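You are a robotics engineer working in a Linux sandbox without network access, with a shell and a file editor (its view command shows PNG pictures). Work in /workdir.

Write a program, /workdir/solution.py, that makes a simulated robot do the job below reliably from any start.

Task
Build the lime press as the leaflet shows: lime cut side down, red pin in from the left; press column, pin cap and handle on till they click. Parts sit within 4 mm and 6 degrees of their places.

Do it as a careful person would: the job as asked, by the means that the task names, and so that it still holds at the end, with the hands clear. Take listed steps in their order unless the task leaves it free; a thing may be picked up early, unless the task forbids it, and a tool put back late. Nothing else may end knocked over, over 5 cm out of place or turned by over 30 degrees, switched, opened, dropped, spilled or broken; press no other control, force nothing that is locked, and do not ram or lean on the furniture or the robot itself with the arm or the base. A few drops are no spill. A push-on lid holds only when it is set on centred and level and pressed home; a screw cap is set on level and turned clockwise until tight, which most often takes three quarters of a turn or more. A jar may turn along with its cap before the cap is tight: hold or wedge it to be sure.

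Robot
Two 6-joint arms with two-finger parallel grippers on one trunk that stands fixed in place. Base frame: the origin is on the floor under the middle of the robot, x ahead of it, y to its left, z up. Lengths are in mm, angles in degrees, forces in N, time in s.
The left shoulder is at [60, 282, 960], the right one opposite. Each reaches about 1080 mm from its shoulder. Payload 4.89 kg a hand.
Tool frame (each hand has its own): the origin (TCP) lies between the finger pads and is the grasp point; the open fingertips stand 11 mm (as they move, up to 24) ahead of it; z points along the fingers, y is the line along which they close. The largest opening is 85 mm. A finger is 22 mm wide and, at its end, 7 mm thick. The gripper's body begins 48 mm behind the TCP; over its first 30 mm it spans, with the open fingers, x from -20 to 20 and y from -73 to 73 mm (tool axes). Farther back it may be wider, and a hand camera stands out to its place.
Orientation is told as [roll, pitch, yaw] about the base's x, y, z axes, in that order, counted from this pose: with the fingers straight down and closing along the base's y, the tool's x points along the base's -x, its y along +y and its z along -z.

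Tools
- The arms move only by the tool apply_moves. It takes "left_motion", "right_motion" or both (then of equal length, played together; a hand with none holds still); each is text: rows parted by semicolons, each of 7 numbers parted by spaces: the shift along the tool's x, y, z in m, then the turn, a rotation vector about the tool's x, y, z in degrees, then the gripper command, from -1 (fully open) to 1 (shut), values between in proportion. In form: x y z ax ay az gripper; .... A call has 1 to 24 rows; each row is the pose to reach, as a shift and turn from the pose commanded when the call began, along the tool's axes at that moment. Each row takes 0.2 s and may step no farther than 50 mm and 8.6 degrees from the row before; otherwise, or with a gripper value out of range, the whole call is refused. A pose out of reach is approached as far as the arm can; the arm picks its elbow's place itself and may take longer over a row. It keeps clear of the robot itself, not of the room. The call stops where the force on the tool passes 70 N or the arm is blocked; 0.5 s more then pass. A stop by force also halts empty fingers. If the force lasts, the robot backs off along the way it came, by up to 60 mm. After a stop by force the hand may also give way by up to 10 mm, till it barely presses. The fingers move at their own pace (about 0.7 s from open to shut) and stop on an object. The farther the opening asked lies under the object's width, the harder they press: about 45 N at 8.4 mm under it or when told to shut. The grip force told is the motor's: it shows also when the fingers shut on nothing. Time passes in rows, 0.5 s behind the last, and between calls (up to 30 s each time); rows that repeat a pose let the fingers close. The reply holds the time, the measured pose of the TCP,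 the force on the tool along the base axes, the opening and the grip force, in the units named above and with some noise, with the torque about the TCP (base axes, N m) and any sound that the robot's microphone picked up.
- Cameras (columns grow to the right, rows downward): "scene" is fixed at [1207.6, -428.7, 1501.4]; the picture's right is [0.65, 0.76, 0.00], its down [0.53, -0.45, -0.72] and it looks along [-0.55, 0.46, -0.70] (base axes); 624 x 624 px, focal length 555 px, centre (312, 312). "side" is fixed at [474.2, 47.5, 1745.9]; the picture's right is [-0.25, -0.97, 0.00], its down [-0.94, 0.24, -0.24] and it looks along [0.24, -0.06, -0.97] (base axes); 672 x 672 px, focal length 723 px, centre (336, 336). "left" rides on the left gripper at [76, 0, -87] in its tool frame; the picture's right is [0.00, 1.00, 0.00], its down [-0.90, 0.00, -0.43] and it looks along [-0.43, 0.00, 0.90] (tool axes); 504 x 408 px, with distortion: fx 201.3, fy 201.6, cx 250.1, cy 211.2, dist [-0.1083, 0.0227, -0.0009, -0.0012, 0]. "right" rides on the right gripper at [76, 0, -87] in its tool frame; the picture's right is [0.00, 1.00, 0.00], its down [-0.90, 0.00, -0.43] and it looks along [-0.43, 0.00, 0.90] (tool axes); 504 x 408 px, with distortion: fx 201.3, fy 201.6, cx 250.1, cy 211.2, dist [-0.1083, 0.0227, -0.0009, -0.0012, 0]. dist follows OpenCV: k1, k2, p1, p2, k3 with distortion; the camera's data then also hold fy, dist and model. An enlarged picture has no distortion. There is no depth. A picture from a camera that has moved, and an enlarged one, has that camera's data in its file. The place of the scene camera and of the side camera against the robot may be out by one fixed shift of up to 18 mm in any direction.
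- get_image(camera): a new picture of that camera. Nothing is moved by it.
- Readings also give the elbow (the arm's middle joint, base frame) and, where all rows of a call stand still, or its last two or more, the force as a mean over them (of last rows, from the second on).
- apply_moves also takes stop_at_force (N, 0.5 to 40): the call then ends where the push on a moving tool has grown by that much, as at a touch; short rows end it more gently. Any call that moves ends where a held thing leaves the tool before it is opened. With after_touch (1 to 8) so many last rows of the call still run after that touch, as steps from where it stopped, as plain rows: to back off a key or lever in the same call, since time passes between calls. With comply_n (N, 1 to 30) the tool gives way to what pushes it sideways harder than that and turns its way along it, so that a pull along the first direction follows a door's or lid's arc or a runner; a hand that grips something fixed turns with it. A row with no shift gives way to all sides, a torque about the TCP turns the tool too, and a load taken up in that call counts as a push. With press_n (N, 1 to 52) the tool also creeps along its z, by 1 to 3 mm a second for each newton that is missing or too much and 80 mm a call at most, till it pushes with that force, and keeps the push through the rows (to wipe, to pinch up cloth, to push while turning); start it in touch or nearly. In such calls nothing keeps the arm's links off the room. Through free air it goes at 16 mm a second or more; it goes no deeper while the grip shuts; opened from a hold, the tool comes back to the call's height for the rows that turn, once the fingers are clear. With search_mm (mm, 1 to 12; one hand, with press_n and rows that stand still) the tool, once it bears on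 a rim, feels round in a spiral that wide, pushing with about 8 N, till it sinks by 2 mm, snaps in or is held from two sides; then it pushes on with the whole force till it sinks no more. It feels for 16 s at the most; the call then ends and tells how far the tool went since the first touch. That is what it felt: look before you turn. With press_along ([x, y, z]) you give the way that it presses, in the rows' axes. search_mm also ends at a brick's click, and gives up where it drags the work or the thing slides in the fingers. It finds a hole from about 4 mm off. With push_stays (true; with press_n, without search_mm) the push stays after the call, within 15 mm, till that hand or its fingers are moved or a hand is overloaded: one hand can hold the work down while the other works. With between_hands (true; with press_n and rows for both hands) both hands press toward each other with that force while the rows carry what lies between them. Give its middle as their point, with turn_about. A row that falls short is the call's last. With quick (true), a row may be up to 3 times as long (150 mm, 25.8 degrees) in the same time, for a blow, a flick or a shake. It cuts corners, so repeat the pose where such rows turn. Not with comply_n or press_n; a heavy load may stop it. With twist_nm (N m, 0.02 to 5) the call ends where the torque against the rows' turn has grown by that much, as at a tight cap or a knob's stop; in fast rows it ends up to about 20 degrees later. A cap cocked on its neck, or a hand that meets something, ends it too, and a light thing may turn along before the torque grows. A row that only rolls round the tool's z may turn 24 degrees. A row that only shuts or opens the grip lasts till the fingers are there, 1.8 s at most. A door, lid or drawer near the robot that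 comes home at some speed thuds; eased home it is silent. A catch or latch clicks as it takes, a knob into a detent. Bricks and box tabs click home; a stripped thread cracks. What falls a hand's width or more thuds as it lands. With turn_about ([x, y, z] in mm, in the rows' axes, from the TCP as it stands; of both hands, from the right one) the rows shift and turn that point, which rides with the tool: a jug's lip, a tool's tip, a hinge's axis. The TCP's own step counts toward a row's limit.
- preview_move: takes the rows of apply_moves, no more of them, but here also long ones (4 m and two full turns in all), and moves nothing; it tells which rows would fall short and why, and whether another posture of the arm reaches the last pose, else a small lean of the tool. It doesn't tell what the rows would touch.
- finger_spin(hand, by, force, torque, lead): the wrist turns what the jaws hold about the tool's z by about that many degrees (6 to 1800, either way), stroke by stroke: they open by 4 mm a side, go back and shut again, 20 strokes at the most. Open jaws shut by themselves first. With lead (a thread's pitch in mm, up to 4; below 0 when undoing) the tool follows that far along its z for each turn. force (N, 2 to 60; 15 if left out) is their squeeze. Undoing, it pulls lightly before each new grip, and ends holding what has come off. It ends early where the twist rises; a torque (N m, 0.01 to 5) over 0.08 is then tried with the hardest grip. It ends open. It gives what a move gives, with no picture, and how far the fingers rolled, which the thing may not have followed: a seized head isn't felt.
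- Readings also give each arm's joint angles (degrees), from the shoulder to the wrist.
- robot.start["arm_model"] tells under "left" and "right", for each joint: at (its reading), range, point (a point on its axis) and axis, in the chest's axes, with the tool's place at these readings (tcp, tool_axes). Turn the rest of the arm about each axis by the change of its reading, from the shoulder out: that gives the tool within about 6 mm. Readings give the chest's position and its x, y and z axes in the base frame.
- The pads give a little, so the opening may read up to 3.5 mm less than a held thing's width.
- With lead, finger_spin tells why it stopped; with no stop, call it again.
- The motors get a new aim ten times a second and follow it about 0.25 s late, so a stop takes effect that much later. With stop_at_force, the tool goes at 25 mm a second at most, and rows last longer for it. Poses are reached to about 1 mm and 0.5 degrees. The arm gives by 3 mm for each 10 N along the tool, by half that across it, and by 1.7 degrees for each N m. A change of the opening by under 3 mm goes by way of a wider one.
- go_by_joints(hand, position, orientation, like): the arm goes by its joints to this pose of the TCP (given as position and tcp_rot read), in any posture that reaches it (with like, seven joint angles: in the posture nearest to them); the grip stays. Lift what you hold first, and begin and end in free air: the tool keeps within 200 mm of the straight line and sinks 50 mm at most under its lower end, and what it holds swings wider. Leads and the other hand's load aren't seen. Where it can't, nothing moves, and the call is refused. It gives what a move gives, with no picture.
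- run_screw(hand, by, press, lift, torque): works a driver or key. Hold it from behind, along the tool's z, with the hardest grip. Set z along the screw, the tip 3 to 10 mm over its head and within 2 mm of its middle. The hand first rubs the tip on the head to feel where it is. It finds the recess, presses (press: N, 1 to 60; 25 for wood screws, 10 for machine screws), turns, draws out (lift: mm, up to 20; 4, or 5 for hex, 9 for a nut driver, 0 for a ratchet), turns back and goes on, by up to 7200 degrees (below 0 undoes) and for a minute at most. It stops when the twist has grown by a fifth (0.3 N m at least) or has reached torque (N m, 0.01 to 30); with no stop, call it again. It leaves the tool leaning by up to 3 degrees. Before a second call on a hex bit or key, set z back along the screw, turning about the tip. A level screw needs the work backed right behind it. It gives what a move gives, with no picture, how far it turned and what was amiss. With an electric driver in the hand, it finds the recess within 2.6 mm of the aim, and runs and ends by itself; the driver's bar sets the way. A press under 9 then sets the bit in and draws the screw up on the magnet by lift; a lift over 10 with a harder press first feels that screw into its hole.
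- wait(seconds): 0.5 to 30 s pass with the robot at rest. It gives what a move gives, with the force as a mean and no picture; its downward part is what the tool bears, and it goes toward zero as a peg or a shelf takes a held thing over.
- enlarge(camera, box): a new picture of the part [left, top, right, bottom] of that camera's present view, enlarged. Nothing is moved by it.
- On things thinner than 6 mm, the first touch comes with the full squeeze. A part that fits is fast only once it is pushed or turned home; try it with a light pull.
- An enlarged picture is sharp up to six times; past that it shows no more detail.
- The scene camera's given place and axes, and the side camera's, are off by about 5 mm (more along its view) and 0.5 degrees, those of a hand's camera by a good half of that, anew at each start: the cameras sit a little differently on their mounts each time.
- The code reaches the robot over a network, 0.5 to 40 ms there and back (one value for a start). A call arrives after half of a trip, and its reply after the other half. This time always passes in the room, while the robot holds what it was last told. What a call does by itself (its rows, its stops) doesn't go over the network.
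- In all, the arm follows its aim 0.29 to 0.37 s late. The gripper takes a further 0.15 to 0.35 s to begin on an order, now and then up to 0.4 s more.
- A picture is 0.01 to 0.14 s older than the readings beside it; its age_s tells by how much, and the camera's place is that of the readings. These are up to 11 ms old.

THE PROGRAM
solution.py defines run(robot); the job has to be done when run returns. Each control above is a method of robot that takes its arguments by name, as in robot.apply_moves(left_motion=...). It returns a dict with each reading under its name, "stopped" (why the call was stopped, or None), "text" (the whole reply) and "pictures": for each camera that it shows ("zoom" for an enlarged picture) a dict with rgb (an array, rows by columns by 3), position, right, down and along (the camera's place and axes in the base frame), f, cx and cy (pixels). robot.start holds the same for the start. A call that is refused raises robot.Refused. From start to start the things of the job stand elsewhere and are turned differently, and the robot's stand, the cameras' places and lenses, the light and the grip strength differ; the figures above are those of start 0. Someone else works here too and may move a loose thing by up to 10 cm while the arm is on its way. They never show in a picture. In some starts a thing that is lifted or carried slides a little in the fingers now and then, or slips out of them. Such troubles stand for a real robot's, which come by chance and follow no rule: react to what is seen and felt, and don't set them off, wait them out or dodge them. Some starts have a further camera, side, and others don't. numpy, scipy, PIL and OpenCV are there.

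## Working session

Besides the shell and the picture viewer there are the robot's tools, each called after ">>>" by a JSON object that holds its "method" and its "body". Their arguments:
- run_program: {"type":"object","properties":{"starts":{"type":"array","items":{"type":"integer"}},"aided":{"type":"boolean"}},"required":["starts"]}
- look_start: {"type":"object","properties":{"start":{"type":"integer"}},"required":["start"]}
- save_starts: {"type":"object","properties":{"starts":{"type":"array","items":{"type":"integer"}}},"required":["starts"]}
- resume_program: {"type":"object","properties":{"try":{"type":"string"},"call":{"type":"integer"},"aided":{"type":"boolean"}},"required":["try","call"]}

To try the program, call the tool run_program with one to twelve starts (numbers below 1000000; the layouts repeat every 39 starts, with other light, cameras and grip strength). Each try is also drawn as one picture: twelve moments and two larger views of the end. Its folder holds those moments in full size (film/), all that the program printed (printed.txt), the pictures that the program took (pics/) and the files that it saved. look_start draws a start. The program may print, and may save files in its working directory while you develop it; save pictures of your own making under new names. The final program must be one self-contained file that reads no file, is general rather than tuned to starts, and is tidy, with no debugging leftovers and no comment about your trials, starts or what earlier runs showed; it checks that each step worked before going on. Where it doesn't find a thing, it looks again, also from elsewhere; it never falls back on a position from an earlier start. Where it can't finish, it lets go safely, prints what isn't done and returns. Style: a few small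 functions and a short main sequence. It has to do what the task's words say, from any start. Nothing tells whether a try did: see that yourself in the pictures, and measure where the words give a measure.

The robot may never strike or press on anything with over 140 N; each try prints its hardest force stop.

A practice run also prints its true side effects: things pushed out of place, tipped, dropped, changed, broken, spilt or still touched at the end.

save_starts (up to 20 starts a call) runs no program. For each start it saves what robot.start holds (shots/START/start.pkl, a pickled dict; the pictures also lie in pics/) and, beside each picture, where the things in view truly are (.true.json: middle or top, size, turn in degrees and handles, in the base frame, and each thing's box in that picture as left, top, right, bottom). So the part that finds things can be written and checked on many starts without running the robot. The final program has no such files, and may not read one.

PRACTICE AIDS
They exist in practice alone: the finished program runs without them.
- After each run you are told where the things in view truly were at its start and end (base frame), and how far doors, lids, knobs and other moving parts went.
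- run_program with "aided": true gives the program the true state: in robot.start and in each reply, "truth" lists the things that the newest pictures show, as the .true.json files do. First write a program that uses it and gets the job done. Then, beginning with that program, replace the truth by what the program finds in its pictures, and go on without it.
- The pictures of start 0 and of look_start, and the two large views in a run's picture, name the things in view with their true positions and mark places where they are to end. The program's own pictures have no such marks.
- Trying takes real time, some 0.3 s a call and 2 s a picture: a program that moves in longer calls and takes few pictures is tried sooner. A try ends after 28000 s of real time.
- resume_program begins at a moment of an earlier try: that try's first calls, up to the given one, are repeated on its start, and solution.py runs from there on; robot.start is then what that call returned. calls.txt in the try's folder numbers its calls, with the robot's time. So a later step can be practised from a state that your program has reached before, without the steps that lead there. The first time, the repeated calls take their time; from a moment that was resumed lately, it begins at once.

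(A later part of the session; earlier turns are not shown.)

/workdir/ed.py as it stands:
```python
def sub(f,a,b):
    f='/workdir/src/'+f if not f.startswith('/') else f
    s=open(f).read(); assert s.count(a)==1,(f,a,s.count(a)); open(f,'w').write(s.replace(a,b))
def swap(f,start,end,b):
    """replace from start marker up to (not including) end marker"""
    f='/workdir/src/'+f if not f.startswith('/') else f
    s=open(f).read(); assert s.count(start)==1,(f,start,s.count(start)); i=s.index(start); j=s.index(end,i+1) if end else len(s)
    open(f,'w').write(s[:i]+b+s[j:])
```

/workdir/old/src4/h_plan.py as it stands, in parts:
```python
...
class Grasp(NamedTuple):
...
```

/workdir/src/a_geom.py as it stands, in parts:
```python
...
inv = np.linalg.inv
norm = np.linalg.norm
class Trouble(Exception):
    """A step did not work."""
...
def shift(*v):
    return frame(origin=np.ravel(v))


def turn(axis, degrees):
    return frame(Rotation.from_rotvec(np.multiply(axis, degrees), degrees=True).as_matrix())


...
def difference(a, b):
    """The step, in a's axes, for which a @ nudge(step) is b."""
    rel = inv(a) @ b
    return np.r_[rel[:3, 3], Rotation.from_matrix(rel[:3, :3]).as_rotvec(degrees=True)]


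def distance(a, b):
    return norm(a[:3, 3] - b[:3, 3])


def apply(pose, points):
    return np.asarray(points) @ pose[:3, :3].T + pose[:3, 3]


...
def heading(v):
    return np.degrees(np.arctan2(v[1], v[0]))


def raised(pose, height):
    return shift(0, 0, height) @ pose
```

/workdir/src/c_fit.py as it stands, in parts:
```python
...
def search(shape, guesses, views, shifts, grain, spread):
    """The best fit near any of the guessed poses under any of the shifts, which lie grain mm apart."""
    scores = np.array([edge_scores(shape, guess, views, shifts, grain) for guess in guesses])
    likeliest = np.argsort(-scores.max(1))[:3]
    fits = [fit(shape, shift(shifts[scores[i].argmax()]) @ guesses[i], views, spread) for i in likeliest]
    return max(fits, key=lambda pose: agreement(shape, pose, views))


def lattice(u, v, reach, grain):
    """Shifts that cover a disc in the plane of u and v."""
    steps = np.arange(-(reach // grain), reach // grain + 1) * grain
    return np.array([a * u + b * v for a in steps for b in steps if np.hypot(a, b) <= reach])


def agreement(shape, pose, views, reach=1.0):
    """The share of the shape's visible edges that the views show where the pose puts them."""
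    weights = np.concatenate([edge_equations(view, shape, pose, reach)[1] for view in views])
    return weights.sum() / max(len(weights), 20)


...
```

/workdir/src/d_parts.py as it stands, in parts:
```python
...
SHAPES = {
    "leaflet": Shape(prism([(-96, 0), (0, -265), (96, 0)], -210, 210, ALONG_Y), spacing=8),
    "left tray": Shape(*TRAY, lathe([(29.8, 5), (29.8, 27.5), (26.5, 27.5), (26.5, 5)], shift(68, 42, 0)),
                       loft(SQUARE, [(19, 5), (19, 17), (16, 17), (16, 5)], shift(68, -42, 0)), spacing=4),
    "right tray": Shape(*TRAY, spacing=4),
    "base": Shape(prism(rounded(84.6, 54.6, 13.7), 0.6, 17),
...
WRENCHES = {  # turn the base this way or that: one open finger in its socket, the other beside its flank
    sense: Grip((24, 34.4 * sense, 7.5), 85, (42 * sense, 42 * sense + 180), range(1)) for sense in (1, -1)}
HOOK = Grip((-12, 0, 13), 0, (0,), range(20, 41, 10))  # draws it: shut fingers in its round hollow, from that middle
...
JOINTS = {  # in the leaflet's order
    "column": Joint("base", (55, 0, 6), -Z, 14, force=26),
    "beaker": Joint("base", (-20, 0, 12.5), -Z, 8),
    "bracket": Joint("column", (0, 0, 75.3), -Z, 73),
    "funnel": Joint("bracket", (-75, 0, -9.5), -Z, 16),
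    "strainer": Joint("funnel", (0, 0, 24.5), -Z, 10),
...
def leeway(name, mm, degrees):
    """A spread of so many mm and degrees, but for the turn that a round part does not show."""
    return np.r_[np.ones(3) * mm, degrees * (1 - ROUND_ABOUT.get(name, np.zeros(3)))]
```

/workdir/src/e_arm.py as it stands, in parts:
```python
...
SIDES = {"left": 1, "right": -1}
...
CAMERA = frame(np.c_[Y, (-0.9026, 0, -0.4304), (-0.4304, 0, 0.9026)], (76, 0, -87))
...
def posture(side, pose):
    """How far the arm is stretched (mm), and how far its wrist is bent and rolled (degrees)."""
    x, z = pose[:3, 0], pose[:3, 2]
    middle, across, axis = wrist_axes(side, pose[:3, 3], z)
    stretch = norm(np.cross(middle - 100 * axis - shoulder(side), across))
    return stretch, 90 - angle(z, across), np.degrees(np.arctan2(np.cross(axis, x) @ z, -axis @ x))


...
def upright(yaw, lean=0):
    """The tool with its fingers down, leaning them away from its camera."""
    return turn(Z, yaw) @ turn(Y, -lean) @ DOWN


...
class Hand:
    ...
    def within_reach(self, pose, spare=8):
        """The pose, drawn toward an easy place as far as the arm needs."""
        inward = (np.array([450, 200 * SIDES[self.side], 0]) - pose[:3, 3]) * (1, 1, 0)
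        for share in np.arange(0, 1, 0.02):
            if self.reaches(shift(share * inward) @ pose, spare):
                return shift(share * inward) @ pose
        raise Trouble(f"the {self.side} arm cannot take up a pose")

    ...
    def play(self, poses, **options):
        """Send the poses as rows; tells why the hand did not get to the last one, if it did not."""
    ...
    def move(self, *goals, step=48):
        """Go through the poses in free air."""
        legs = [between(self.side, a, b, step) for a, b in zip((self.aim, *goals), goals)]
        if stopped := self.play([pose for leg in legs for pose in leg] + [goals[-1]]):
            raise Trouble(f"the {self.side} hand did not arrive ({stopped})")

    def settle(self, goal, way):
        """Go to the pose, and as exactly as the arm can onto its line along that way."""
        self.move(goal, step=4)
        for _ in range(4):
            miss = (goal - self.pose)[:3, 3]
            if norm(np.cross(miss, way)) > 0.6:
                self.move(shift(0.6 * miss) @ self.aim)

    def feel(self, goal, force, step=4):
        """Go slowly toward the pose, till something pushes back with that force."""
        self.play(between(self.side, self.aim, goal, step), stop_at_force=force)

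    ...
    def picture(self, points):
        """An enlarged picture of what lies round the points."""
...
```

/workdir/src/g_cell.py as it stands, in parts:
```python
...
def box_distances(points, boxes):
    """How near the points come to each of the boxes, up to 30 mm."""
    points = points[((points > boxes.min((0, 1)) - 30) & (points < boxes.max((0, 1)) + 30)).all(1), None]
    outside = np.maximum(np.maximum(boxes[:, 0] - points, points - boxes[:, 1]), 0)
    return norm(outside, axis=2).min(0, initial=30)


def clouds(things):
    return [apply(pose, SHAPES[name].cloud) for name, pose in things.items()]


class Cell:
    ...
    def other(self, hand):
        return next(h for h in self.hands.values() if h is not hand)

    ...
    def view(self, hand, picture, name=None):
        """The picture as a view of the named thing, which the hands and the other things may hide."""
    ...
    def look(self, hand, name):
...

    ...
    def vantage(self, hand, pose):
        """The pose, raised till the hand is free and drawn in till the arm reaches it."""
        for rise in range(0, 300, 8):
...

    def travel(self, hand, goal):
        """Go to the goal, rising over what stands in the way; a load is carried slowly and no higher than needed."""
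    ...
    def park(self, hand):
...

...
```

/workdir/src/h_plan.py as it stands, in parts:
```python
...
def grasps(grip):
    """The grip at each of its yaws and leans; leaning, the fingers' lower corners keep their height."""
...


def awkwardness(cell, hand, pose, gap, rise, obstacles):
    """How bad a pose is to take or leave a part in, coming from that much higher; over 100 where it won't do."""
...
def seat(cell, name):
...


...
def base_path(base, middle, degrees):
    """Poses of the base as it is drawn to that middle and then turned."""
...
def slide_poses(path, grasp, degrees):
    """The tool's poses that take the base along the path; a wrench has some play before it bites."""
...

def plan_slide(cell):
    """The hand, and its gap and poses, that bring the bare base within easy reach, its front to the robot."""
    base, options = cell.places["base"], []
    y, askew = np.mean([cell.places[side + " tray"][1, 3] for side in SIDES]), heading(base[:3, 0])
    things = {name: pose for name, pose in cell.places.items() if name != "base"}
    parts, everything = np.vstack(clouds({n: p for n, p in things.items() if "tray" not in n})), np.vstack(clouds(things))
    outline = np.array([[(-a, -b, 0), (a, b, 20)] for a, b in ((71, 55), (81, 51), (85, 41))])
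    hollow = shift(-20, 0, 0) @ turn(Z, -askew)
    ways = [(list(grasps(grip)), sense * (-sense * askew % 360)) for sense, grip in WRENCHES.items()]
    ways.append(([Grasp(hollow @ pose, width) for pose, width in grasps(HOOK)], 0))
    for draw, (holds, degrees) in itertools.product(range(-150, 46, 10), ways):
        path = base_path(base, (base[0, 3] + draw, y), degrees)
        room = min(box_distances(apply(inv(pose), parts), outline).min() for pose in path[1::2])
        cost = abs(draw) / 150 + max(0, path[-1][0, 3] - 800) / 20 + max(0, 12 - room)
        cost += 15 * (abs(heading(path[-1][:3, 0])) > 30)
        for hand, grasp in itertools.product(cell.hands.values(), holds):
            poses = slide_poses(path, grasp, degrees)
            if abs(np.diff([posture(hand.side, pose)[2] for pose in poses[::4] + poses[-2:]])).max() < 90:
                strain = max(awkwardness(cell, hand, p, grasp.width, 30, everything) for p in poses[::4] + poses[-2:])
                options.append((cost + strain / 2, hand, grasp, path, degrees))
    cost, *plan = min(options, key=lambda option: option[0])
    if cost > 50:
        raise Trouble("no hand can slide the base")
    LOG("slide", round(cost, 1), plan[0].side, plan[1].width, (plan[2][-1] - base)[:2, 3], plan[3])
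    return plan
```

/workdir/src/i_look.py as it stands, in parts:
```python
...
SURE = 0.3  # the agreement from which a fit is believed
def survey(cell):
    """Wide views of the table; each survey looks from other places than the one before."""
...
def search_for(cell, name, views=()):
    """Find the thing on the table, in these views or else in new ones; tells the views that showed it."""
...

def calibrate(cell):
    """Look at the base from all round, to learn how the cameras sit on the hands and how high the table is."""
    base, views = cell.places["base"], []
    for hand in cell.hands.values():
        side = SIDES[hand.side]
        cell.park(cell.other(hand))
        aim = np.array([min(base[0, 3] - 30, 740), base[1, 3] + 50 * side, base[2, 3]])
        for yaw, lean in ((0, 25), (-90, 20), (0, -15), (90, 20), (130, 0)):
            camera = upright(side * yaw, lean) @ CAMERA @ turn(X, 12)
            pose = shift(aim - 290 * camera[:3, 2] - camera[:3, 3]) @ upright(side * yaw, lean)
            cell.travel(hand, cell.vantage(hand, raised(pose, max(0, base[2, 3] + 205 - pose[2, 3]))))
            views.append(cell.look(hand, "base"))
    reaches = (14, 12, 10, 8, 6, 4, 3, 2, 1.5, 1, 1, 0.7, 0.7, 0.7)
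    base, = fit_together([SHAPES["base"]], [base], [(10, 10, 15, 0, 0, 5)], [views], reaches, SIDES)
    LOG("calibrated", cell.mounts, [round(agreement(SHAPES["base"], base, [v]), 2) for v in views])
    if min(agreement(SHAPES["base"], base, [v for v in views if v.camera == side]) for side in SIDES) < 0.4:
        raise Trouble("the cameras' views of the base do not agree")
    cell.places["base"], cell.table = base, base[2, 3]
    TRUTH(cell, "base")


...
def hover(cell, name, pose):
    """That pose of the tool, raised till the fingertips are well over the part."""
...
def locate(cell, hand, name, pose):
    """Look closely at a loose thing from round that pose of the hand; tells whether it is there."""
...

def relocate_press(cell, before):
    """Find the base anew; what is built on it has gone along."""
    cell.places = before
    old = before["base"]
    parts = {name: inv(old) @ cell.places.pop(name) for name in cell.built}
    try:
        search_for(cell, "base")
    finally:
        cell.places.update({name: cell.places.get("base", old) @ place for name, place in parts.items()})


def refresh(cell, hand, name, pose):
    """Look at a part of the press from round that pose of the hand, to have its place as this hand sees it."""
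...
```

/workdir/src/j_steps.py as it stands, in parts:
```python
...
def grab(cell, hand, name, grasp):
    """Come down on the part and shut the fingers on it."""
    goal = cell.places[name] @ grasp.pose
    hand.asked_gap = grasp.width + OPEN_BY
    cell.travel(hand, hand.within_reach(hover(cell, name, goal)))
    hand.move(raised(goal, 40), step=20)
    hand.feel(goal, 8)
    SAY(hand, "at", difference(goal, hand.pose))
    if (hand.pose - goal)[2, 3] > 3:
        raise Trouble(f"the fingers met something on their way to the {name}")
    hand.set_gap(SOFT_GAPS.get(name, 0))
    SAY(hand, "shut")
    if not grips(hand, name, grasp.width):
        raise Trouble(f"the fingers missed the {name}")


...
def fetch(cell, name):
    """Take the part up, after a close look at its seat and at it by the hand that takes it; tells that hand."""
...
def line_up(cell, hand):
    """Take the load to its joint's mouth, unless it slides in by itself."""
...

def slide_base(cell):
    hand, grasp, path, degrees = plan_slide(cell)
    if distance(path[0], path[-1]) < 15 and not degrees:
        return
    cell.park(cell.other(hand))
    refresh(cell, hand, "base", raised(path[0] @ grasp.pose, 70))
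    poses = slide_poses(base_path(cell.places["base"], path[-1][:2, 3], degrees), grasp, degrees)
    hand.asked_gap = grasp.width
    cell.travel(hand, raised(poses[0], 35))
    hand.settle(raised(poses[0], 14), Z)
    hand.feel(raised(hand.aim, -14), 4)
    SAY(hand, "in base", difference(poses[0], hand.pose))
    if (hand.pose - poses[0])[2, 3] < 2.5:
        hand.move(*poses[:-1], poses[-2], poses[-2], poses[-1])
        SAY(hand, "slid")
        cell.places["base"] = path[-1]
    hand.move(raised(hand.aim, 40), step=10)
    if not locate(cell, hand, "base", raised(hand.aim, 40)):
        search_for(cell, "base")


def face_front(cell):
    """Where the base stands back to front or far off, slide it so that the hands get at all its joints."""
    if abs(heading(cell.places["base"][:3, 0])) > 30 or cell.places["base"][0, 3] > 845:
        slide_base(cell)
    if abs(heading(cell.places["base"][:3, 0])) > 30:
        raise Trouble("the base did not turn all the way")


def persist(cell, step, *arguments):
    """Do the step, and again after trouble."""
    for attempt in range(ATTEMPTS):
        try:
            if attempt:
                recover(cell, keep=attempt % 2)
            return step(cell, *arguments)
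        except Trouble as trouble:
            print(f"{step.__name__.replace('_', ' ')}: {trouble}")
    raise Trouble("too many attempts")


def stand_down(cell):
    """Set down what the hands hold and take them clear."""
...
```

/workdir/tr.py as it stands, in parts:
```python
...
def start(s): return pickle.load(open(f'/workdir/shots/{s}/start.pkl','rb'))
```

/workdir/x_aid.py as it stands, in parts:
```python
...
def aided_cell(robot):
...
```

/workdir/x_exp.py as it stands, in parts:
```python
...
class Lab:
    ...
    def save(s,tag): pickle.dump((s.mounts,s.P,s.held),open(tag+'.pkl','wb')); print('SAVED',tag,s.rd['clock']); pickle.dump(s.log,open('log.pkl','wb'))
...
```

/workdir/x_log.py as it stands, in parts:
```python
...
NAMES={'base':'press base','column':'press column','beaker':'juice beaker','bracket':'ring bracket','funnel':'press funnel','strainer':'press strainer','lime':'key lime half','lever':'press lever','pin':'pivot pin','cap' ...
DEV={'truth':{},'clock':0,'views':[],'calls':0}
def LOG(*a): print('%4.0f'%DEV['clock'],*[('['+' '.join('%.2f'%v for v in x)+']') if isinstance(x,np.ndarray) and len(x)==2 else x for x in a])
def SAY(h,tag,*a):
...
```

```bash
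cd /workdir && for s in 30 11 32; do tail -n +3 runs/036_start$s/log.txt | cut -c1-220; done
```

```text
  45 slide 0.5 right 85 [0.00 -2.57] -191.98896369906626
  65   seen base [-0.1  0.6  0.4  0.   0.   0.1] [0.68 0.70]
  65      vs truth base [ 0.9 -1.   0.1] 0 tilt 0
  73 1 [562.0, -88.0, 749.0] 92.0 0 trays -280.0 110.0 F [2.7, 0.2, -1.8] T [-0.09, 0.13, 1.09] 85.4 [55. -5.  9.] [-15. -65.   9.] [ 0.2 -0.6 -1.   0.  -0.1 -1.9]
  74 5 [560.0, -89.0, 749.0] 75.0 0 trays -280.0 110.0 F [0.6, -0.7, 3.7] T [-0.05, 0.1, 0.85] 85.4 [56. -5.  9.] [-14. -66.   9.] [-0.4  0.  -0.7 -0.  -0.1 -1.3]
  76 9 [559.0, -89.0, 749.0] 59.0 0 trays -280.0 110.0 F [-0.4, -4.0, 5.2] T [-0.03, 0.0, 0.88] 85.4 [56. -5.  9.] [-15. -65.   8.] [ 0.3  0.6 -0.5 -0.1  0.3 -1.4]
  78 13 [558.0, -88.0, 749.0] 42.0 0 trays -282.0 110.0 F [3.3, 1.3, 0.1] T [0.05, 0.11, 0.83] 85.4 [55. -5.  8.] [-15. -66.   8.] [-0.4 -0.4 -0.3 -0.2 -0.2 -1.5]
  80 17 [557.0, -89.0, 749.0] 26.0 0 trays -284.0 110.0 F [-3.3, 0.6, 1.7] T [-0.03, -0.02, 0.85] 85.4 [56. -5.  8.] [-14. -66.   8.] [ 1.  -0.2  0.1 -0.2  0.1 -1.5]
  81 21 [556.0, -87.0, 749.0] 10.0 0 trays -284.0 110.0 F [-1.2, -0.6, 2.0] T [0.0, 0.02, 0.92] 85.4 [55. -5.  8.] [-15. -66.   8.] [ 0.2  0.1 -0.2 -0.1  0.2 -1.5]
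  83 25 [556.0, -86.0, 749.0] -7.0 0 trays -284.0 110.0 F [-5.3, 1.1, 3.8] T [0.06, 0.06, 0.9] 85.4 [55. -4.  8.] [-15. -65.   8.] [ 0.7 -0.4 -0.4 -0.   0.2 -1.3]
  85 29 [555.0, -84.0, 749.0] -23.0 0 trays -284.0 111.0 F [-0.8, -0.3, 0.1] T [0.14, 0.01, 0.95] 85.4 [55. -5.  9.] [-15. -66.   8.] [ 0.5  0.6 -0.5 -0.1  0.1 -1.4]
  87 33 [556.0, -83.0, 749.0] -39.0 0 trays -284.0 112.0 F [-3.4, 0.2, -0.4] T [0.09, -0.06, 0.89] 85.4 [55. -5.  9.] [-15. -66.   9.] [-0.   0.6 -0.9 -0.1  0.2 -1.6]
  88 37 [558.0, -82.0, 749.0] -55.0 0 trays -284.0 112.0 F [3.6, 2.2, 1.3] T [-0.19, 0.06, 1.01] 85.4 [55. -5.  9.] [-15. -65.   9.] [-0.8  1.3 -1.1 -0.1 -0.4 -1.7]
  90 41 [557.0, -82.0, 749.0] -72.0 0 trays -284.0 112.0 F [1.3, 2.9, 1.6] T [-0.11, 0.11, 1.01] 85.4 [55. -4.  9.] [-15. -65.   9.] [ 0.8 -0.  -1.2 -0.2 -0.3 -1.8]
  92 45 [558.0, -80.0, 749.0] -88.0 0 trays -284.0 112.0 F [3.5, 3.7, 1.8] T [0.01, 0.0, 0.87] 85.4 [55. -5.  9.] [-15. -66.   9.] [ 1.2  0.7 -1.  -0.1 -0.2 -1.5]
  93 49 [558.0, -81.0, 749.0] -92.0 0 trays -284.0 112.0 F [-2.4, -1.6, 1.8] T [0.08, -0.24, 0.99] 85.4 [55. -5.  9.] [-16. -65.   9.] [ 1.2 -0.5 -1.  -0.1 -0.2 -1.8]
clock 96 cpu 12
  45 slide 0.3 left 85 [0.00 -1.50] 158.63634953507315
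  67   seen base [ 0.2 -0.8  0.5  0.   0.  -0.2] [0.66 0.68]
  67      vs truth base [-0.5  1.2  0.2] 0 tilt 0
  74 1 [743.0, -32.0, 749.0] 121.0 0 trays -231.0 160.0 F [-1.0, 1.3, 2.5] T [0.03, -0.02, -1.16] 85.3 [-14.  65.   9.] [56.  5.  9.] [-0.7 -0.3 -1.1  0.1 -0.1  2.1]
  76 5 [740.0, -32.0, 749.0] 138.0 0 trays -241.0 162.0 F [-1.2, -1.0, 4.4] T [-0.06, 0.27, -0.99] 85.3 [-15.  66.   9.] [55.  5.  9.] [-0.5 -1.2 -1.2  0.  -0.1  1.5]
  78 9 [740.0, -33.0, 749.0] 154.0 0 trays -246.0 162.0 F [-1.8, -0.3, 3.1] T [0.11, -0.15, -1.02] 85.3 [-15.  66.   9.] [55.  5.  9.] [-0.5 -0.7 -1.   0.2 -0.   1.8]
  79 13 [740.0, -34.0, 749.0] 170.0 0 trays -249.0 162.0 F [-1.2, -1.8, 2.2] T [0.0, 0.04, -0.98] 85.3 [-15.  65.   9.] [55.  5.  9.] [-0.6 -0.7 -1.1  0.2 -0.2  1.9]
  81 17 [739.0, -34.0, 749.0] -173.0 0 trays -249.0 162.0 F [-1.4, -1.4, 1.9] T [-0.03, 0.01, -1.02] 85.3 [-14.  65.   9.] [55.  4.  9.] [ 0.8 -0.5 -0.9  0.2 -0.2  1.7]
  83 21 [740.0, -36.0, 749.0] -157.0 0 trays -250.0 162.0 F [-1.0, -2.8, 2.4] T [0.02, 0.0, -0.92] 85.3 [-16.  66.   9.] [54.  5.  9.] [-0.3  0.1 -1.1  0.2 -0.1  1.7]
  84 25 [741.0, -37.0, 749.0] -141.0 0 trays -250.0 162.0 F [0.5, -0.2, 2.6] T [0.05, -0.02, -1.05] 85.3 [-16.  66.   9.] [54.  5.  9.] [-0.5  0.1 -1.2  0.2 -0.   1.9]
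  86 29 [742.0, -38.0, 749.0] -125.0 0 trays -250.0 162.0 F [3.2, -1.2, 2.7] T [-0.17, -0.08, -1.0] 85.3 [-17.  65.   9.] [54.  5.  9.] [-0.7 -0.5 -1.2  0.1 -0.2  1.9]
  88 33 [742.0, -40.0, 749.0] -109.0 0 trays -250.0 162.0 F [0.5, -2.6, 2.9] T [-0.05, -0.07, -1.07] 85.3 [-17.  66.   9.] [54.  5.  9.] [ 0.7 -1.3 -1.   0.3 -0.2  2. ]
  90 37 [743.0, -38.0, 749.0] -92.0 0 trays -250.0 162.0 F [0.4, -1.7, 3.4] T [0.04, 0.13, -1.01] 85.3 [-16.  65.   9.] [54.  4.  9.] [-0.   0.2 -0.8  0.1 -0.2  1.8]
  91 41 [743.0, -38.0, 749.0] -88.0 0 trays -250.0 162.0 F [2.6, -1.9, 2.0] T [0.12, 0.25, -0.94] 85.3 [-16.  66.   9.] [54.  5.  9.] [-0.4  0.  -0.8  0.  -0.2  1.8]
clock 94 cpu 13
  45 slide 0.5 right 85 [-10.00 5.10] -183.57780031474013
  68   seen base [-0.6  0.8  0.4 -0.   0.   0.1] [0.65 0.61]
  68      vs truth base [ 0.8 -0.9  0.1] 1 tilt 0
  77 1 [702.0, 10.0, 749.0] 87.0 0 trays -180.0 210.0 F [3.6, -3.4, 0.1] T [0.0, -0.13, 0.81] 85.7 [59. -5.  9.] [-11. -66.   9.] [ 1.2 -0.7 -0.7 -0.   0.2 -1.4]
  79 5 [699.0, 10.0, 749.0] 71.0 0 trays -180.0 210.0 F [-0.8, -0.9, 1.5] T [-0.04, 0.32, 0.86] 85.7 [59. -4.  9.] [-12. -65.   9.] [ 0.3  0.8 -0.9 -0.  -0.2 -1.7]
  80 9 [697.0, 9.0, 749.0] 54.0 0 trays -180.0 210.0 F [-0.8, 0.1, 3.7] T [0.02, 0.07, 0.8] 85.7 [59. -5.  9.] [-11. -66.   9.] [ 0.3  0.4 -0.7 -0.2 -0.1 -1.4]
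  82 13 [696.0, 9.0, 749.0] 38.0 0 trays -184.0 210.0 F [0.1, 1.3, 0.2] T [0.21, 0.4, 0.88] 85.7 [59. -4.  9.] [-11. -66.   8.] [-0.1  0.6 -0.3 -0.4  0.1 -1.7]
  84 17 [695.0, 9.0, 749.0] 22.0 0 trays -185.0 210.0 F [2.1, -2.9, -0.2] T [0.2, 0.16, 0.88] 85.7 [59. -4.  9.] [-12. -65.   9.] [ 0.4 -0.3 -0.7 -0.2  0.  -1.4]
  86 21 [693.0, 10.0, 749.0] 5.0 0 trays -185.0 210.0 F [-0.8, 0.5, 1.9] T [-0.14, -0.09, 0.93] 85.7 [59. -4.  9.] [-11. -65.   9.] [ 0.5  0.1 -1.  -0.2 -0.2 -1.4]
  87 25 [692.0, 12.0, 749.0] -11.0 0 trays -185.0 210.0 F [-0.8, 2.5, 3.1] T [0.07, -0.01, 1.0] 85.7 [59. -5.  9.] [-11. -66.   9.] [-1.   0.5 -0.6 -0.2 -0.3 -1.5]
  89 29 [691.0, 14.0, 749.0] -27.0 0 trays -185.0 210.0 F [0.1, 1.7, 3.8] T [0.1, 0.02, 1.11] 85.7 [58. -4.  9.] [-12. -66.   8.] [-0.3  1.2 -0.5 -0.3  0.  -2. ]
  91 33 [691.0, 14.0, 749.0] -44.0 0 trays -185.0 210.0 F [-0.5, 0.3, 3.8] T [0.18, -0.08, 0.8] 85.7 [58. -4.  9.] [-11. -66.   9.] [-0.2 -0.3 -0.4  0.  -0.1 -1.5]
  92 37 [690.0, 17.0, 749.0] -60.0 0 trays -185.0 210.0 F [-1.5, 1.7, 0.5] T [-0.17, 0.11, 0.89] 85.7 [58. -5.  9.] [-12. -66.   9.] [ 0.8  0.4 -0.6 -0.1  0.1 -1.4]
  94 41 [691.0, 18.0, 749.0] -76.0 0 trays -185.0 210.0 F [-0.3, 0.8, 0.8] T [0.19, -0.17, 0.77] 85.7 [59. -5.  9.] [-12. -66.   8.] [ 0.2  0.4 -0.4 -0.2 -0.2 -1.4]
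  96 45 [693.0, 20.0, 749.0] -93.0 0 trays -185.0 210.0 F [0.9, 2.1, 2.9] T [0.1, -0.18, 0.86] 85.7 [58. -4.  9.] [-12. -66.   8.] [ 0.9  0.7 -0.3 -0.3  0.  -1.4]
clock 99 cpu 15
```

```bash
cd /workdir && ls runs/035_start30/film; sed -n 28,38p runs/035_start30/calls.txt | cut -c1-200; python3 -c "
from PIL import Image
import glob
f=sorted(glob.glob('runs/035_start30/film/*'))
a=[Image.open(x) for x in f[4:7]]; print(a[0].size)
w,h=a[0].size
M=Image.new('RGB',(1500,500))
for i,x in enumerate(a): M.paste(x.crop((int(w*.3),int(h*.35),int(w*.7),int(h*.8))).resize((500,500),Image.LANCZOS),(500*i,0))
M.save('v/a.png')"
```

```text
00_0s.png
01_14s.png
02_27s.png
03_46s.png
04_67s.png
05_78s.png
06_89s.png
07_102s.png
08_118s.png
09_156s.png
10_173s.png
11_184s.png
28 66.6 s enlarge
29 68.8 s apply_moves
30 70.8 s apply_moves
31 72.3 s apply_moves
32 77.8 s apply_moves
33 83.2 s apply_moves
34 85.5 s apply_moves
35 87.1 s apply_moves
36 89.2 s apply_moves
37 89.2 s enlarge
38 91.5 s apply_moves
(640, 400)
```

View /workdir/v/a.png

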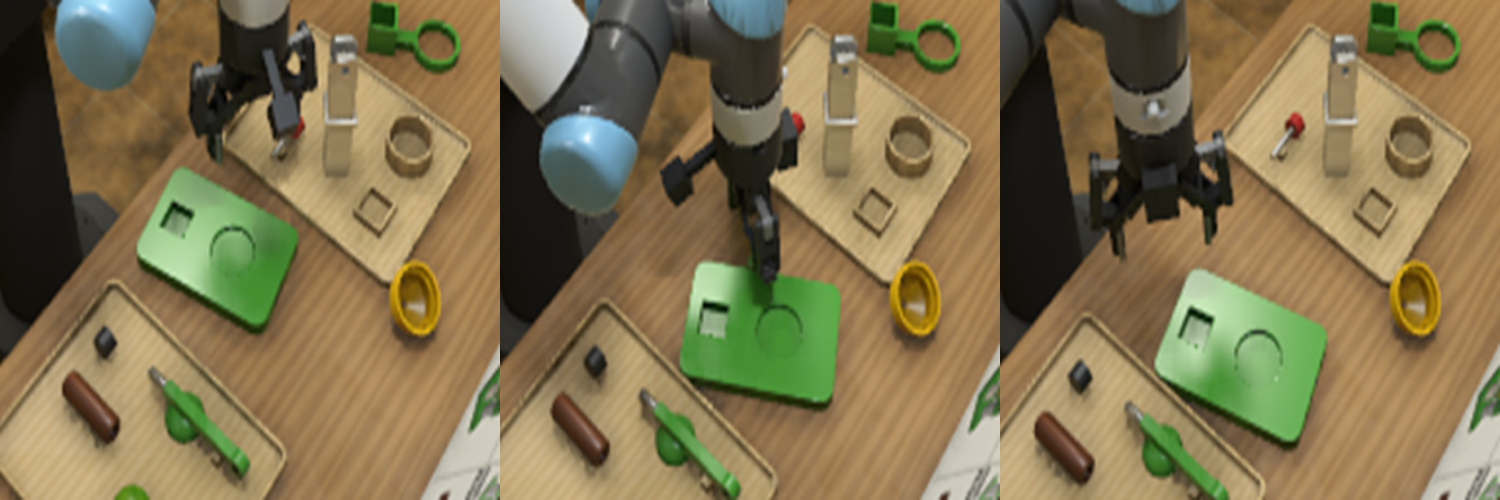

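```bash
cd /workdir && cat > jv.py <<'EOF'
"""jumps of things between logged views"""
import sys,pickle,glob,numpy as np
np.set_printoptions(precision=0,suppress=True)
for f in sorted(sum([glob.glob(f'runs/{r}*/views.pkl') for r in sys.argv[1:]],[])):
    try: V=pickle.load(open(f,'rb'))
    except Exception: continue
    out=[]
    for a,b in zip(V,V[1:]):
        for k,t in b.get('truth',{}).items():
            o=a['truth'].get(k)
            if o and 8<np.linalg.norm(np.subtract(o['centre'],t['centre']))<125 and abs(o['centre'][2]-t['centre'][2])<12 and o['centre'][2]<820:
                d=lambda v:min((h[0][:3,3]-o['centre'] for h in v['hands'].values()),key=np.linalg.norm)
                out.append('   %.0f-%.0f %s (%s) by %s tilt %s>%s hand %s %.0f > %s %.0f'%(a['clock'],b['clock'],k,a['name'],np.subtract(t['centre'],o['centre']),o['tilt'],t['tilt'],d(a),np.linalg.norm(d(a)),d(b),np.linalg.norm(d(b))))
    if out: print(f.split('/')[1]); print('\n'.join(out[:4]))
EOF
python3 jv.py 02 03 | cut -c1-170 | head -90
```

```text
028_start0
   150-152 juice beaker (base) by [18. 95. -1.] tilt 0>0 hand [-4.  1. 23.] 24 > [14. 96. 23.] 100
028_start32
   137-161 press base (column) by [ 3. 18.  0.] tilt 0>0 hand [-106.   -4.  181.] 210 > [  6.   4. 203.] 204
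   137-161 press column (column) by [111.   7.   0.] tilt 0>0 hand [-51.  -1. 112.] 123 > [ 61.   7. 134.] 148
028_start38
   148-150 juice beaker (base) by [ 11. 101.   1.] tilt 0>0 hand [-3.  0. 21.] 21 > [  9. 101.  22.] 104
030_start2
   101-131 press column (pin) by [ 1. -8.  1.] tilt 0>6 hand [55. 80. 97.] 137 > [ 50.  18. 120.] 132
032_start2
   194-195 juice beaker (base) by [-17.  98.   1.] tilt 0>0 hand [-2. -1. 25.] 25 > [-19.  97.  25.] 102
032_start21
   110-124 ring bracket (column) by [ 4. 58.  0.] tilt 0>0 hand [ 143. -227.  124.] 295 > [ -31. -136.  195.] 240
   110-124 press funnel (column) by [ 4. 17.  0.] tilt 0>0 hand [ 134. -355.  130.] 401 > [ -40. -264.  201.] 334
   110-124 key lime half (column) by [-6. -6.  0.] tilt 0>0 hand [200.  39. 135.] 244 > [ 26. 130. 206.] 245
   110-124 pivot pin (column) by [-15.  63.   0.] tilt 90>90 hand [ 155. -138.  130.] 245 > [-19. -47. 201.] 208
032_start32
   129-151 press base (column) by [ 2. 14.  0.] tilt 0>0 hand [-106.   -5.  181.] 210 > [104.   4. 202.] 227
   129-151 press column (column) by [110.   4.   0.] tilt 0>0 hand [-51.  -2. 112.] 123 > [159.   7. 133.] 207
   194-196 juice beaker (base) by [25. 98. -1.] tilt 1>1 hand [-2.  0. 23.] 23 > [24. 99. 22.] 104
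   196-198 juice beaker (base) by [-13. -50. -10.] tilt 1>1 hand [-1.  1. 23.] 23 > [-14. -50.  13.] 53
032_start38
   208-210 juice beaker (base) by [11. 97. -1.] tilt 1>1 hand [-2.  0. 24.] 24 > [ 8. 97. 23.] 100
   210-212 juice beaker (base) by [ -3. -49. -10.] tilt 1>1 hand [-2. -0. 24.] 24 > [ -6. -49.  14.] 51
032_start8
   293-314 key lime half (lime) by [58. 86. 11.] tilt 0>40 hand [-35. -34.  62.] 79 > [-78.  -3. 305.] 315
033_start1
   128-149 press column (column) by [109.  -8.   0.] tilt 0>0 hand [ 49. -12. 114.] 125 > [150. -11. 135.] 202
   190-192 juice beaker (base) by [-36.  92.   1.] tilt 1>1 hand [-2. -1. 23.] 23 > [-38.  92.  24.] 102
033_start10
   366-390 pivot pin (pin) by [ 7. 34. -3.] tilt 90>100 hand [45. 38. 59.] 84 > [-168.  129.  307.] 373
033_start2
   141-143 juice beaker (base) by [-25.  95.  -2.] tilt 2>2 hand [-1. -0. 20.] 20 > [-26.  94.  19.] 100
033_start21
   161-168 ring bracket (beaker) by [ 20. -21.   0.] tilt 0>0 hand [  43. -181.   81.] 203 > [39. 51. 64.] 91
033_start27
   131-132 juice beaker (base) by [-48.  88.   0.] tilt 1>1 hand [-2. -1. 24.] 25 > [-50.  86.  24.] 103
033_start3
   128-150 press base (column) by [-94.   4.   0.] tilt 0>0 hand [-30. -10. 183.] 186 > [-100.   -1.  212.] 235
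   128-150 press column (column) by [-77.  31.   1.] tilt 0>0 hand [ 23. -24. 114.] 119 > [-47. -15. 144.] 152
   249-270 press base (column) by [ -5. -10.   0.] tilt 0>0 hand [ -4.   2. 180.] 181 > [-15.  -8. 210.] 211
   249-270 press column (column) by [51. -2.  0.] tilt 0>0 hand [ 30. -41. 110.] 122 > [ 19. -51. 140.] 150
033_start4
   143-145 juice beaker (base) by [-21.  98.  -1.] tilt 0>0 hand [-3. -0. 23.] 23 > [-24.  97.  22.] 102
033_start5
   142-144 juice beaker (base) by [-27.  99.   0.] tilt 1>1 hand [-4. -1. 25.] 26 > [-31.  98.  26.] 106
033_start8
   385-409 press lever (lever) by [28. 25.  4.] tilt 90>87 hand [ 11. -49.  71.] 87 > [-168. -118.  303.] 366
034_start12
   106-121 press base (base) by [-79. -10.   0.] tilt 0>0 hand [-38.  49.  99.] 117 > [-119.   39.  110.] 166
034_start19
   78-117 press base (base) by [-21.   4.   0.] tilt 0>0 hand [-117.  -55.  193.] 232 > [-63.  20.  86.] 109
   117-119 press base (base) by [-40.   8.   0.] tilt 0>0 hand [-42.  16.  86.] 97 > [28.  0. 86.] 90
   207-228 press base (base) by [14.  5.  0.] tilt 0>0 hand [ 28. -16.  86.] 91 > [-35. -13.  96.] 103
   207-228 ring bracket (base) by [ 5. 11.  0.] tilt 0>0 hand [   8. -241.   73.] 252 > [ -55. -238.   83.] 258
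034_start22
   116-141 press base (base) by [22. 23.  0.] tilt 0>0 hand [31. -5. 83.] 89 > [-19.  -1.  92.] 94
   116-141 ring bracket (base) by [ 2. 11.  0.] tilt 0>0 hand [  99. -242.   70.] 271 > [  49. -238.   79.] 255
   116-141 pivot pin (base) by [ 6. 11.  0.] tilt 90>91 hand [ 111. -153.   76.] 204 > [  61. -149.   85.] 182
   116-141 left press parts tray (base) by [ 4. 14.  0.] tilt 0>0 hand [  51. -202.   78.] 223 > [   1. -198.   87.] 216
034_start27
   106-120 press base (base) by [-21.  -5.   0.] tilt 0>0 hand [-48.  40. 140.] 153 > [-59. -59. 110.] 138
034_start3
   261-263 press base (base) by [ 35. -23.   0.] tilt 0>0 hand [-64.   2. 123.] 139 > [ -3. -13.  83.] 84
   263-270 press base (base) by [10. -6.  0.] tilt 0>0 hand [-38.  10.  83.] 92 > [-314. -137.  313.] 464
   310-325 press base (base) by [-10.  11.   0.] tilt 0>0 hand [  3.  53. 101.] 114 > [-15.  70. 108.] 129
034_start30
   108-140 press base (base) by [18.  6.  0.] tilt 0>0 hand [34.  8. 82.] 89 > [ 55. -55. 146.] 165
   108-140 pivot pin (base) by [-2. 10.  0.] tilt 90>91 hand [  41. -135.   75.] 159 > [  62. -198.  139.] 250
   108-140 press column (base) by [-1.  9.  0.] tilt 0>0 hand [ -22. -157.   14.] 159 > [  -1. -220.   78.] 234
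   108-140 left press parts tray (base) by [0. 9. 0.] tilt 0>0 hand [ -19. -184.   77.] 200 > [   2. -247.  141.] 285
034_start8
   112-124 press base (base) by [-28.  -1.   0.] tilt 0>0 hand [ 28. -21.  85.] 92 > [-83.   7. 118.] 145
035_start19
   70-93 press base (base) by [-54.   7.   0.] tilt 0>0 hand [28. 68. 81.] 109 > [ 7.  3. 90.] 91
   70-93 pin cap (base) by [-2. -8.  0.] tilt 90>90 hand [105. 217.  74.] 252 > [ 84. 152.  83.] 193
   70-93 lever handle (base) by [-1. -8.  0.] tilt 90>90 hand [ 77. 267.  73.] 287 > [ 56. 202.  82.] 226
035_start30
   67-89 press base (base) by [ 88. -64.   0.] tilt 0>0 hand [-3. 73. 78.] 107 > [ -8. -76.  88.] 116
   67-89 key lime half (base) by [  3. -35.   0.] tilt 0>0 hand [-87. 309.  71.] 328 > [-92. 160.  81.] 202
   67-89 press lever (base) by [  0. -35.   0.] tilt 90>90 hand [-95. 216.  68.] 245 > [-100.   67.   78.] 143
   67-89 pin cap (base) by [  1. -39.   0.] tilt 90>90 hand [ 32. 226.  71.] 239 > [28. 77. 81.] 115
035_start31
   70-93 press base (base) by [-14.  -2.   0.] tilt 0>0 hand [12. 71. 77.] 105 > [-19. -78.  88.] 119
```

```bash
cd /workdir && grep -h -E "DROP|! now|left the tool" -H runs/03[2-4]*/log.txt runs/02[89]*/log.txt runs/03[01]*/log.txt | grep -v "gap 85" | cut -c6-200 | sed 's/the commanded pose is now the measured one//; s/.log.txt//' | grep -v "add part" | head -70
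```

```text
032_start2: 383    ! stopped in row 2 (right hand): the held thing left the tool;  #240
032_start2: 383    shut r F [0.2, 0.6, -0.1] gap 37.6 stopped in row 2 (right hand): the held thing left the tool;  #240
032_start2: 402    ! stopped in row 2 (right hand): the held thing left the tool;  #252
032_start2: 402    shut r F [0.6, 0.0, 0.2] gap 37.7 stopped in row 2 (right hand): the held thing left the tool;  #252
032_start38: 386    ! stopped in row 7 (right hand): the held thing left the tool;  #232
032_start8: 307    ! stopped in row 6 (right hand): the held thing left the tool;  #185
033_start10: 376    ! DROP at [801.4, 196.2, 813.5] 0.0
033_start10: 376    ! stopped in row 1 (left hand): the held thing left the tool;  #228
033_start3: 142    ! DROP at [785.5, 16.6, 860.7] 0.0
033_start3: 142    ! stopped in row 9 (right hand): the held thing left the tool;  #76
033_start3: 142    turned r F [-0.5, -1.1, -0.2] gap 0.0 stopped in row 9 (right hand): the held thing left the tool;  #76
033_start3: 208    ! DROP at [771.1, 16.7, 861.8] 0.0
033_start3: 208    ! stopped in row 16 (left hand): the held thing left the tool;  #124
033_start3: 208    turned l F [-0.8, -0.5, -0.1] gap 0.0 stopped in row 16 (left hand): the held thing left the tool;  #124
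033_start3: 263    ! DROP at [808.4, -19.4, 856.9] 0.2
033_start3: 263    ! stopped in row 4 (left hand): the held thing left the tool;  #166
033_start3: 263    turned l F [-0.5, 0.6, -0.5] gap 0.2 stopped in row 4 (left hand): the held thing left the tool;   #166
033_start8: 397    ! DROP at [882.1, -93.4, 950.1] 0.0
033_start8: 397    ! stopped in row 5 (right hand): the held thing left the tool;  #244
034_start22: 134    ! DROP at [711.7, -37.3, 768.2] 85.6
034_start22: 134    ! stopped in row 23 (left hand): the held thing left the tool;  #55
034_start22: 204    ! DROP at [708.7, -16.9, 764.9] 85.2
034_start22: 204    ! stopped in row 3 (left hand): the held thing left the tool;  #94
034_start30: 127    ! DROP at [577.7, -86.2, 772.7] 85.0
034_start30: 127    ! stopped in row 3 (right hand): the held thing left the tool;  #54
034_start30:face front: the right hand did not arrive (stopped in row 3 (right hand): the held thing left the tool; )
034_start30: 300    ! DROP at [589.7, 49.8, 820.9] 0.1
034_start30: 300    ! stopped in row 14 (left hand): the held thing left the tool;  #147
034_start30: 879    ! DROP at [542.4, -152.2, 936.4] 0.0
034_start30: 879    ! stopped in row 11 (right hand): the held thing left the tool;  #455
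028_start21: 373    ! stopped in row 13 (left hand): the held thing left the tool;  #226
```

```bash
cd /workdir && cat > /tmp/p.py <<'EOF'
from ed import *
swap('h_plan.py','def plan_slide',None,'''def slide_costs(cell, base, ways):
    """How bad each way of sliding the base to each place between the trays is for the things round it."""
    trays = {name: pose for name, pose in cell.places.items() if "tray" in name}
    parts = np.vstack(clouds({n: pose for n, pose in cell.places.items() if n != "base" and n not in trays}))
    rims, (tray_x, tray_y, _) = np.vstack(clouds(trays))[:, :2], np.mean([p[:3, 3] for p in trays.values()], 0)
    outline = np.array([[(-a, -b, 0), (a, b, 20)] for a, b in ((71, 55), (81, 51), (85, 41))])
    for x, (holds, degrees) in itertools.product(np.arange(base[0, 3] + 60, tray_x - 90, -10), ways):
        width, y = max((min(norm(rims - (x, tray_y + dy), axis=1).min(), 100) - abs(dy) / 20, tray_y + dy)
                       for dy in range(-24, 25, 2))
        path = base_path(base, (x, y), degrees)
        room = min(box_distances(apply(inv(pose), parts), outline).min() for pose in path[1::2])
        cost = abs(x - base[0, 3]) / 150 + max(0, x - 800) / 20 + max(0, 12 - room)
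        cost += max(0, 96 - width) / 2 * bool(degrees) + 25 * (abs(heading(path[-1][:3, 0])) > 30)
        yield cost, holds, path, degrees


def plan_slide(cell):
    """The hand, its grasp, and the base's path and turn that bring it within easy reach, its front to the robot."""
    base, least, plan = cell.places["base"], 50, None
    askew, obstacles = heading(base[:3, 0]), np.vstack(clouds({n: p for n, p in cell.places.items() if n != "base"}))
    ways = [(list(grasps(grip)), sense * (-sense * askew % 360)) for sense, grip in WRENCHES.items()]
    ways.append(([Grasp(shift(-20, 0, 0) @ turn(Z, -askew) @ pose, width) for pose, width in grasps(HOOK)], 0))
    for cost, holds, path, degrees in sorted(slide_costs(cell, base, ways), key=lambda option: option[0]):
        for hand, grasp in itertools.product(cell.hands.values(), holds):
            poses = slide_poses(path[::4] + path[-1:], grasp, degrees)
            if cost < least and abs(np.diff([posture(hand.side, pose)[2] for pose in poses])).max() < 90:
                strain = max(awkwardness(cell, hand, pose, grasp.width, 30, obstacles) for pose in poses)
                if cost + strain / 2 < least:
                    least, plan = cost + strain / 2, (hand, grasp, path, degrees)
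    if not plan:
        raise Trouble("no hand can slide the base")
    LOG("slide", round(least, 1), plan[0].side, plan[1].width, (plan[2][-1] - base)[:2, 3], plan[3])
    return plan
''')
sub('i_look.py','def relocate_press','''def confirm(cell, hand, name):
    """A last look before the fingers go down: the thing has to be where it was seen."""
    shape, known, views = SHAPES[name], cell.places[name], [cell.look(hand, name)]
    found = search(shape, [known], views, lattice(X, Y, 16, 2), 2, leeway(name, (2, 2, 0.3), 0.3))
    LOG("  confirm", name, difference(known, found), round(agreement(shape, found, views), 2))
    if distance(found, known) > 3 or agreement(shape, found, views) < 0.6 * SURE:
        del cell.places[name]
        raise Trouble(f"the {name} is no longer where it was")


def relocate_press''')
sub('j_steps.py','''    cell.travel(hand, hand.within_reach(hover(cell, name, goal)))
    hand.move(raised(goal, 40), step=20)
    hand.feel(goal, 8)
''','''    cell.travel(hand, hand.within_reach(hover(cell, name, goal)))
    confirm(cell, hand, name)
    hand.move(raised(goal, 40), step=20)
    hand.feel(goal, 8)
''')
swap('j_steps.py','def slide_base','def persist','''def slide_base(cell):
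    hand, grasp, path, degrees = plan_slide(cell)
    if distance(path[0], path[-1]) < 15 and not degrees:
        return
    cell.park(cell.other(hand))
    refresh(cell, hand, "base", raised(path[0] @ grasp.pose, 70))
    poses = slide_poses(base_path(cell.places["base"], path[-1][:2, 3], degrees), grasp, degrees)
    hand.asked_gap = grasp.width
    cell.travel(hand, raised(poses[0], 35))
    hand.settle(raised(poses[0], 14), Z)
    confirm(cell, hand, "base")
    hand.feel(raised(hand.aim, -14), 4)
    SAY(hand, "in base", difference(poses[0], hand.pose))
    for i in range(0, len(poses), 5):
        if (hand.pose - poses[0])[2, 3] > 3 or hand.link.readings[hand.side + "_ft_force"][2] > 10:
            break  # a finger is on top of the base
        hand.move(*poses[i:i + 5])
    SAY(hand, "slid", i)
    cell.places["base"] = hand.pose @ inv(grasp.pose)
    hand.move(raised(hand.aim, 40), step=10)
    if not locate(cell, hand, "base", raised(hand.aim, 40)):
        search_for(cell, "base")


def face_front(cell):
    """Where the base stands back to front or far off, slide it so that the hands get at all its joints."""
    if "base" not in cell.places:
        search_for(cell, "base")
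    if abs(heading(cell.places["base"][:3, 0])) > 30 or cell.places["base"][0, 3] > 845:
        slide_base(cell)
    if abs(heading(cell.places["base"][:3, 0])) > 30:
        raise Trouble("the base did not turn all the way")


''')
swap('i_look.py','def calibrate','    reaches = (14','''def views_round(cell, spot, points, name):
    """Views of the points from all round that spot, by both hands."""
    views = []
    for hand in cell.hands.values():
        side = SIDES[hand.side]
        cell.park(cell.other(hand))
        aim = np.array([min(spot[0] - 30, 740), side * max(side * spot[1] + 50, -100), cell.table])
        for yaw, lean in ((0, 25), (-90, 20), (0, -15), (90, 20), (130, 0)):
            camera = upright(side * yaw, lean) @ CAMERA @ turn(X, 12)
            pose = shift(aim - 290 * camera[:3, 2] - camera[:3, 3]) @ upright(side * yaw, lean)
            cell.travel(hand, cell.vantage(hand, raised(pose, max(0, cell.table + 205 - pose[2, 3]))))
            views.append(cell.view(hand, hand.picture(points), name))
    return views


def calibrate(cell):
    """Look at the base from all round, to learn how the cameras sit on the hands and how high the table is."""
    base = cell.places["base"]
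    views = views_round(cell, base[:3, 3], apply(base, SHAPES["base"].points), "base")
''')
EOF
PYTHONPATH=. python3 /tmp/p.py
cat > x_drop.py <<'EOF'

DEV['drops']={}
_play=Hand.play
def _dropping_play(self,poses,**o):
    d=DEV['drops']
    if self.load in d and not o:
        t0=DEV.setdefault(('t0',self.load),DEV['clock'])
        left=int((t0+d[self.load]-DEV['clock'])/0.2)
        if left<len(poses):
            left=max(left,0); d.pop(self.load); gap=self.asked_gap
            if left and (s:=_play(self,poses[:left])): return s
            self.asked_gap=self.gap+7; _play(self,(poses[left:]+poses[-1:]*3)[:3]); self.asked_gap=gap; _play(self,[self.aim]*2)
            print('INJECTED drop of',self.load,'at %.0f'%DEV['clock'],self.pose[:3,3],end=' ')
            self.link.robot.wait(seconds=2)
            t={t['name']:t for t in self.link.robot.get_image(camera='scene').get('truth',[])}.get(NAMES[self.load])
            print('->',t and (t['centre'],t['yaw'],t['tilt']))
            return 'the held thing left the tool'
    return _play(self,poses,**o)
Hand.play=_dropping_play
EOF
cat > e14.py <<'EOF'
def _run(robot):
    rng=np.random.default_rng(int(abs(np.sum(robot.start['pictures']['scene']['rgb'],dtype=np.int64))%100000))
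    cell=aided_cell(robot); persist(cell,face_front)
    k=STAGE[round(cell.places['left tray'][0,3]/50+cell.places['base'][0,3]+cell.places['base'][1,3])%len(STAGE)]
    k=int(rng.choice(STAGE))
    names=list(JOINTS); samples=[]
    for n in names[:k]: persist(cell,add_part,n)
    for n in names[k:k+5]:
        try:
            hand=fetch(cell,n); DEV['drops'][n]=rng.uniform(1.5,7)
            real=dict(cell.places)
            try:
                line_up(cell,hand); hand.play([hand.aim]*24)
            except Trouble as e: pass
            lost=hand.pose@hand.hold; hand.load=None
            hand.move(hand.within_reach(raised(hand.aim,40))); hand.asked_gap=85
            for h in cell.hands.values(): cell.park(h)
            ghosts={m:cell.places.pop(m) for m in names[k:names.index(n)]}
            i0=len(DEV['views']); survey(cell); i1=len(DEV['views']); cell.surveys=0
            t=DEV['truth'][NAMES[n]]; spot=np.array(t['centre'])+rng.normal(0,8,3)
            r=np.ptp(SHAPES[n].points,axis=0).max()*0.5+35
            if spot[2]>720: views_round(cell,spot,spot+r*np.vstack([np.eye(3),-np.eye(3)]),n)
            samples.append(dict(name=n,i=(i0,i1,len(DEV['views'])),spot=spot,lost=lost,truth=DEV['truth'][NAMES[n]],built=list(cell.built)))
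            pickle.dump(samples,open('samples.pkl','wb'))
            print('   ',n,t['centre'],t['tilt'],'base',cell.places['base'][:3,3])
            cell.places.update(ghosts); cell.places[n]=seat(cell,n)
        except Trouble as e:
            print(n,e); break
    stand_down(cell)
STAGE=[0,0,1,2,3,4,5,6,7]
EOF
cat >> e14.py <<'EOF'
def look_at_seat(cell,hand,name,grasp):
    if JOINTS[name].parent in cell.built: _las(cell,hand,name,grasp)
EOF
sed -i '1i _las=look_at_seat\n_reg=regauge' e14.py
python3 mk.py x_aid.py x_drop.py e14.py; timeout 550 python3 t9.py 1 3 11 19 22 30 31 32 27 12 | cut -c1-60
```

```text
 1  SLIDE r [0. 3.] -166 col l20/20   2+1  bea r20/20   1+1 
 3  SLIDE r [-20.  -3.] 0 col r 0/ 0   1+1  bea r30/30   4+5
11  SLIDE l [ 0. -1.] 159 col l20/20   3+2  bea r20/20   1+1
19  SLIDE l [-50.   1.] -163 col l10/10   1+1  bea r20/20   
22  SLIDE r [0. 2.] -171 col r 0/ 0   1+1  bea r20/20   1+1 
30  SLIDE r [ 0. -3.] -192 col r 0/ 0   1+1  bea r20/20   1+
31  SLIDE r [-10.  -5.] -179 col l20/20   1+2  bea r20/20   
32  SLIDE r [-10.   5.] -183 col l 0/ 0   1+1  bea r10/10   
27  SLIDE r [-40.  -7.] 0 col r30/30   3+4  bea r20/20   1+1
12  SLIDE r [-90. -11.] 0 col l20/20   1+1  bea r30/30   3+2
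```

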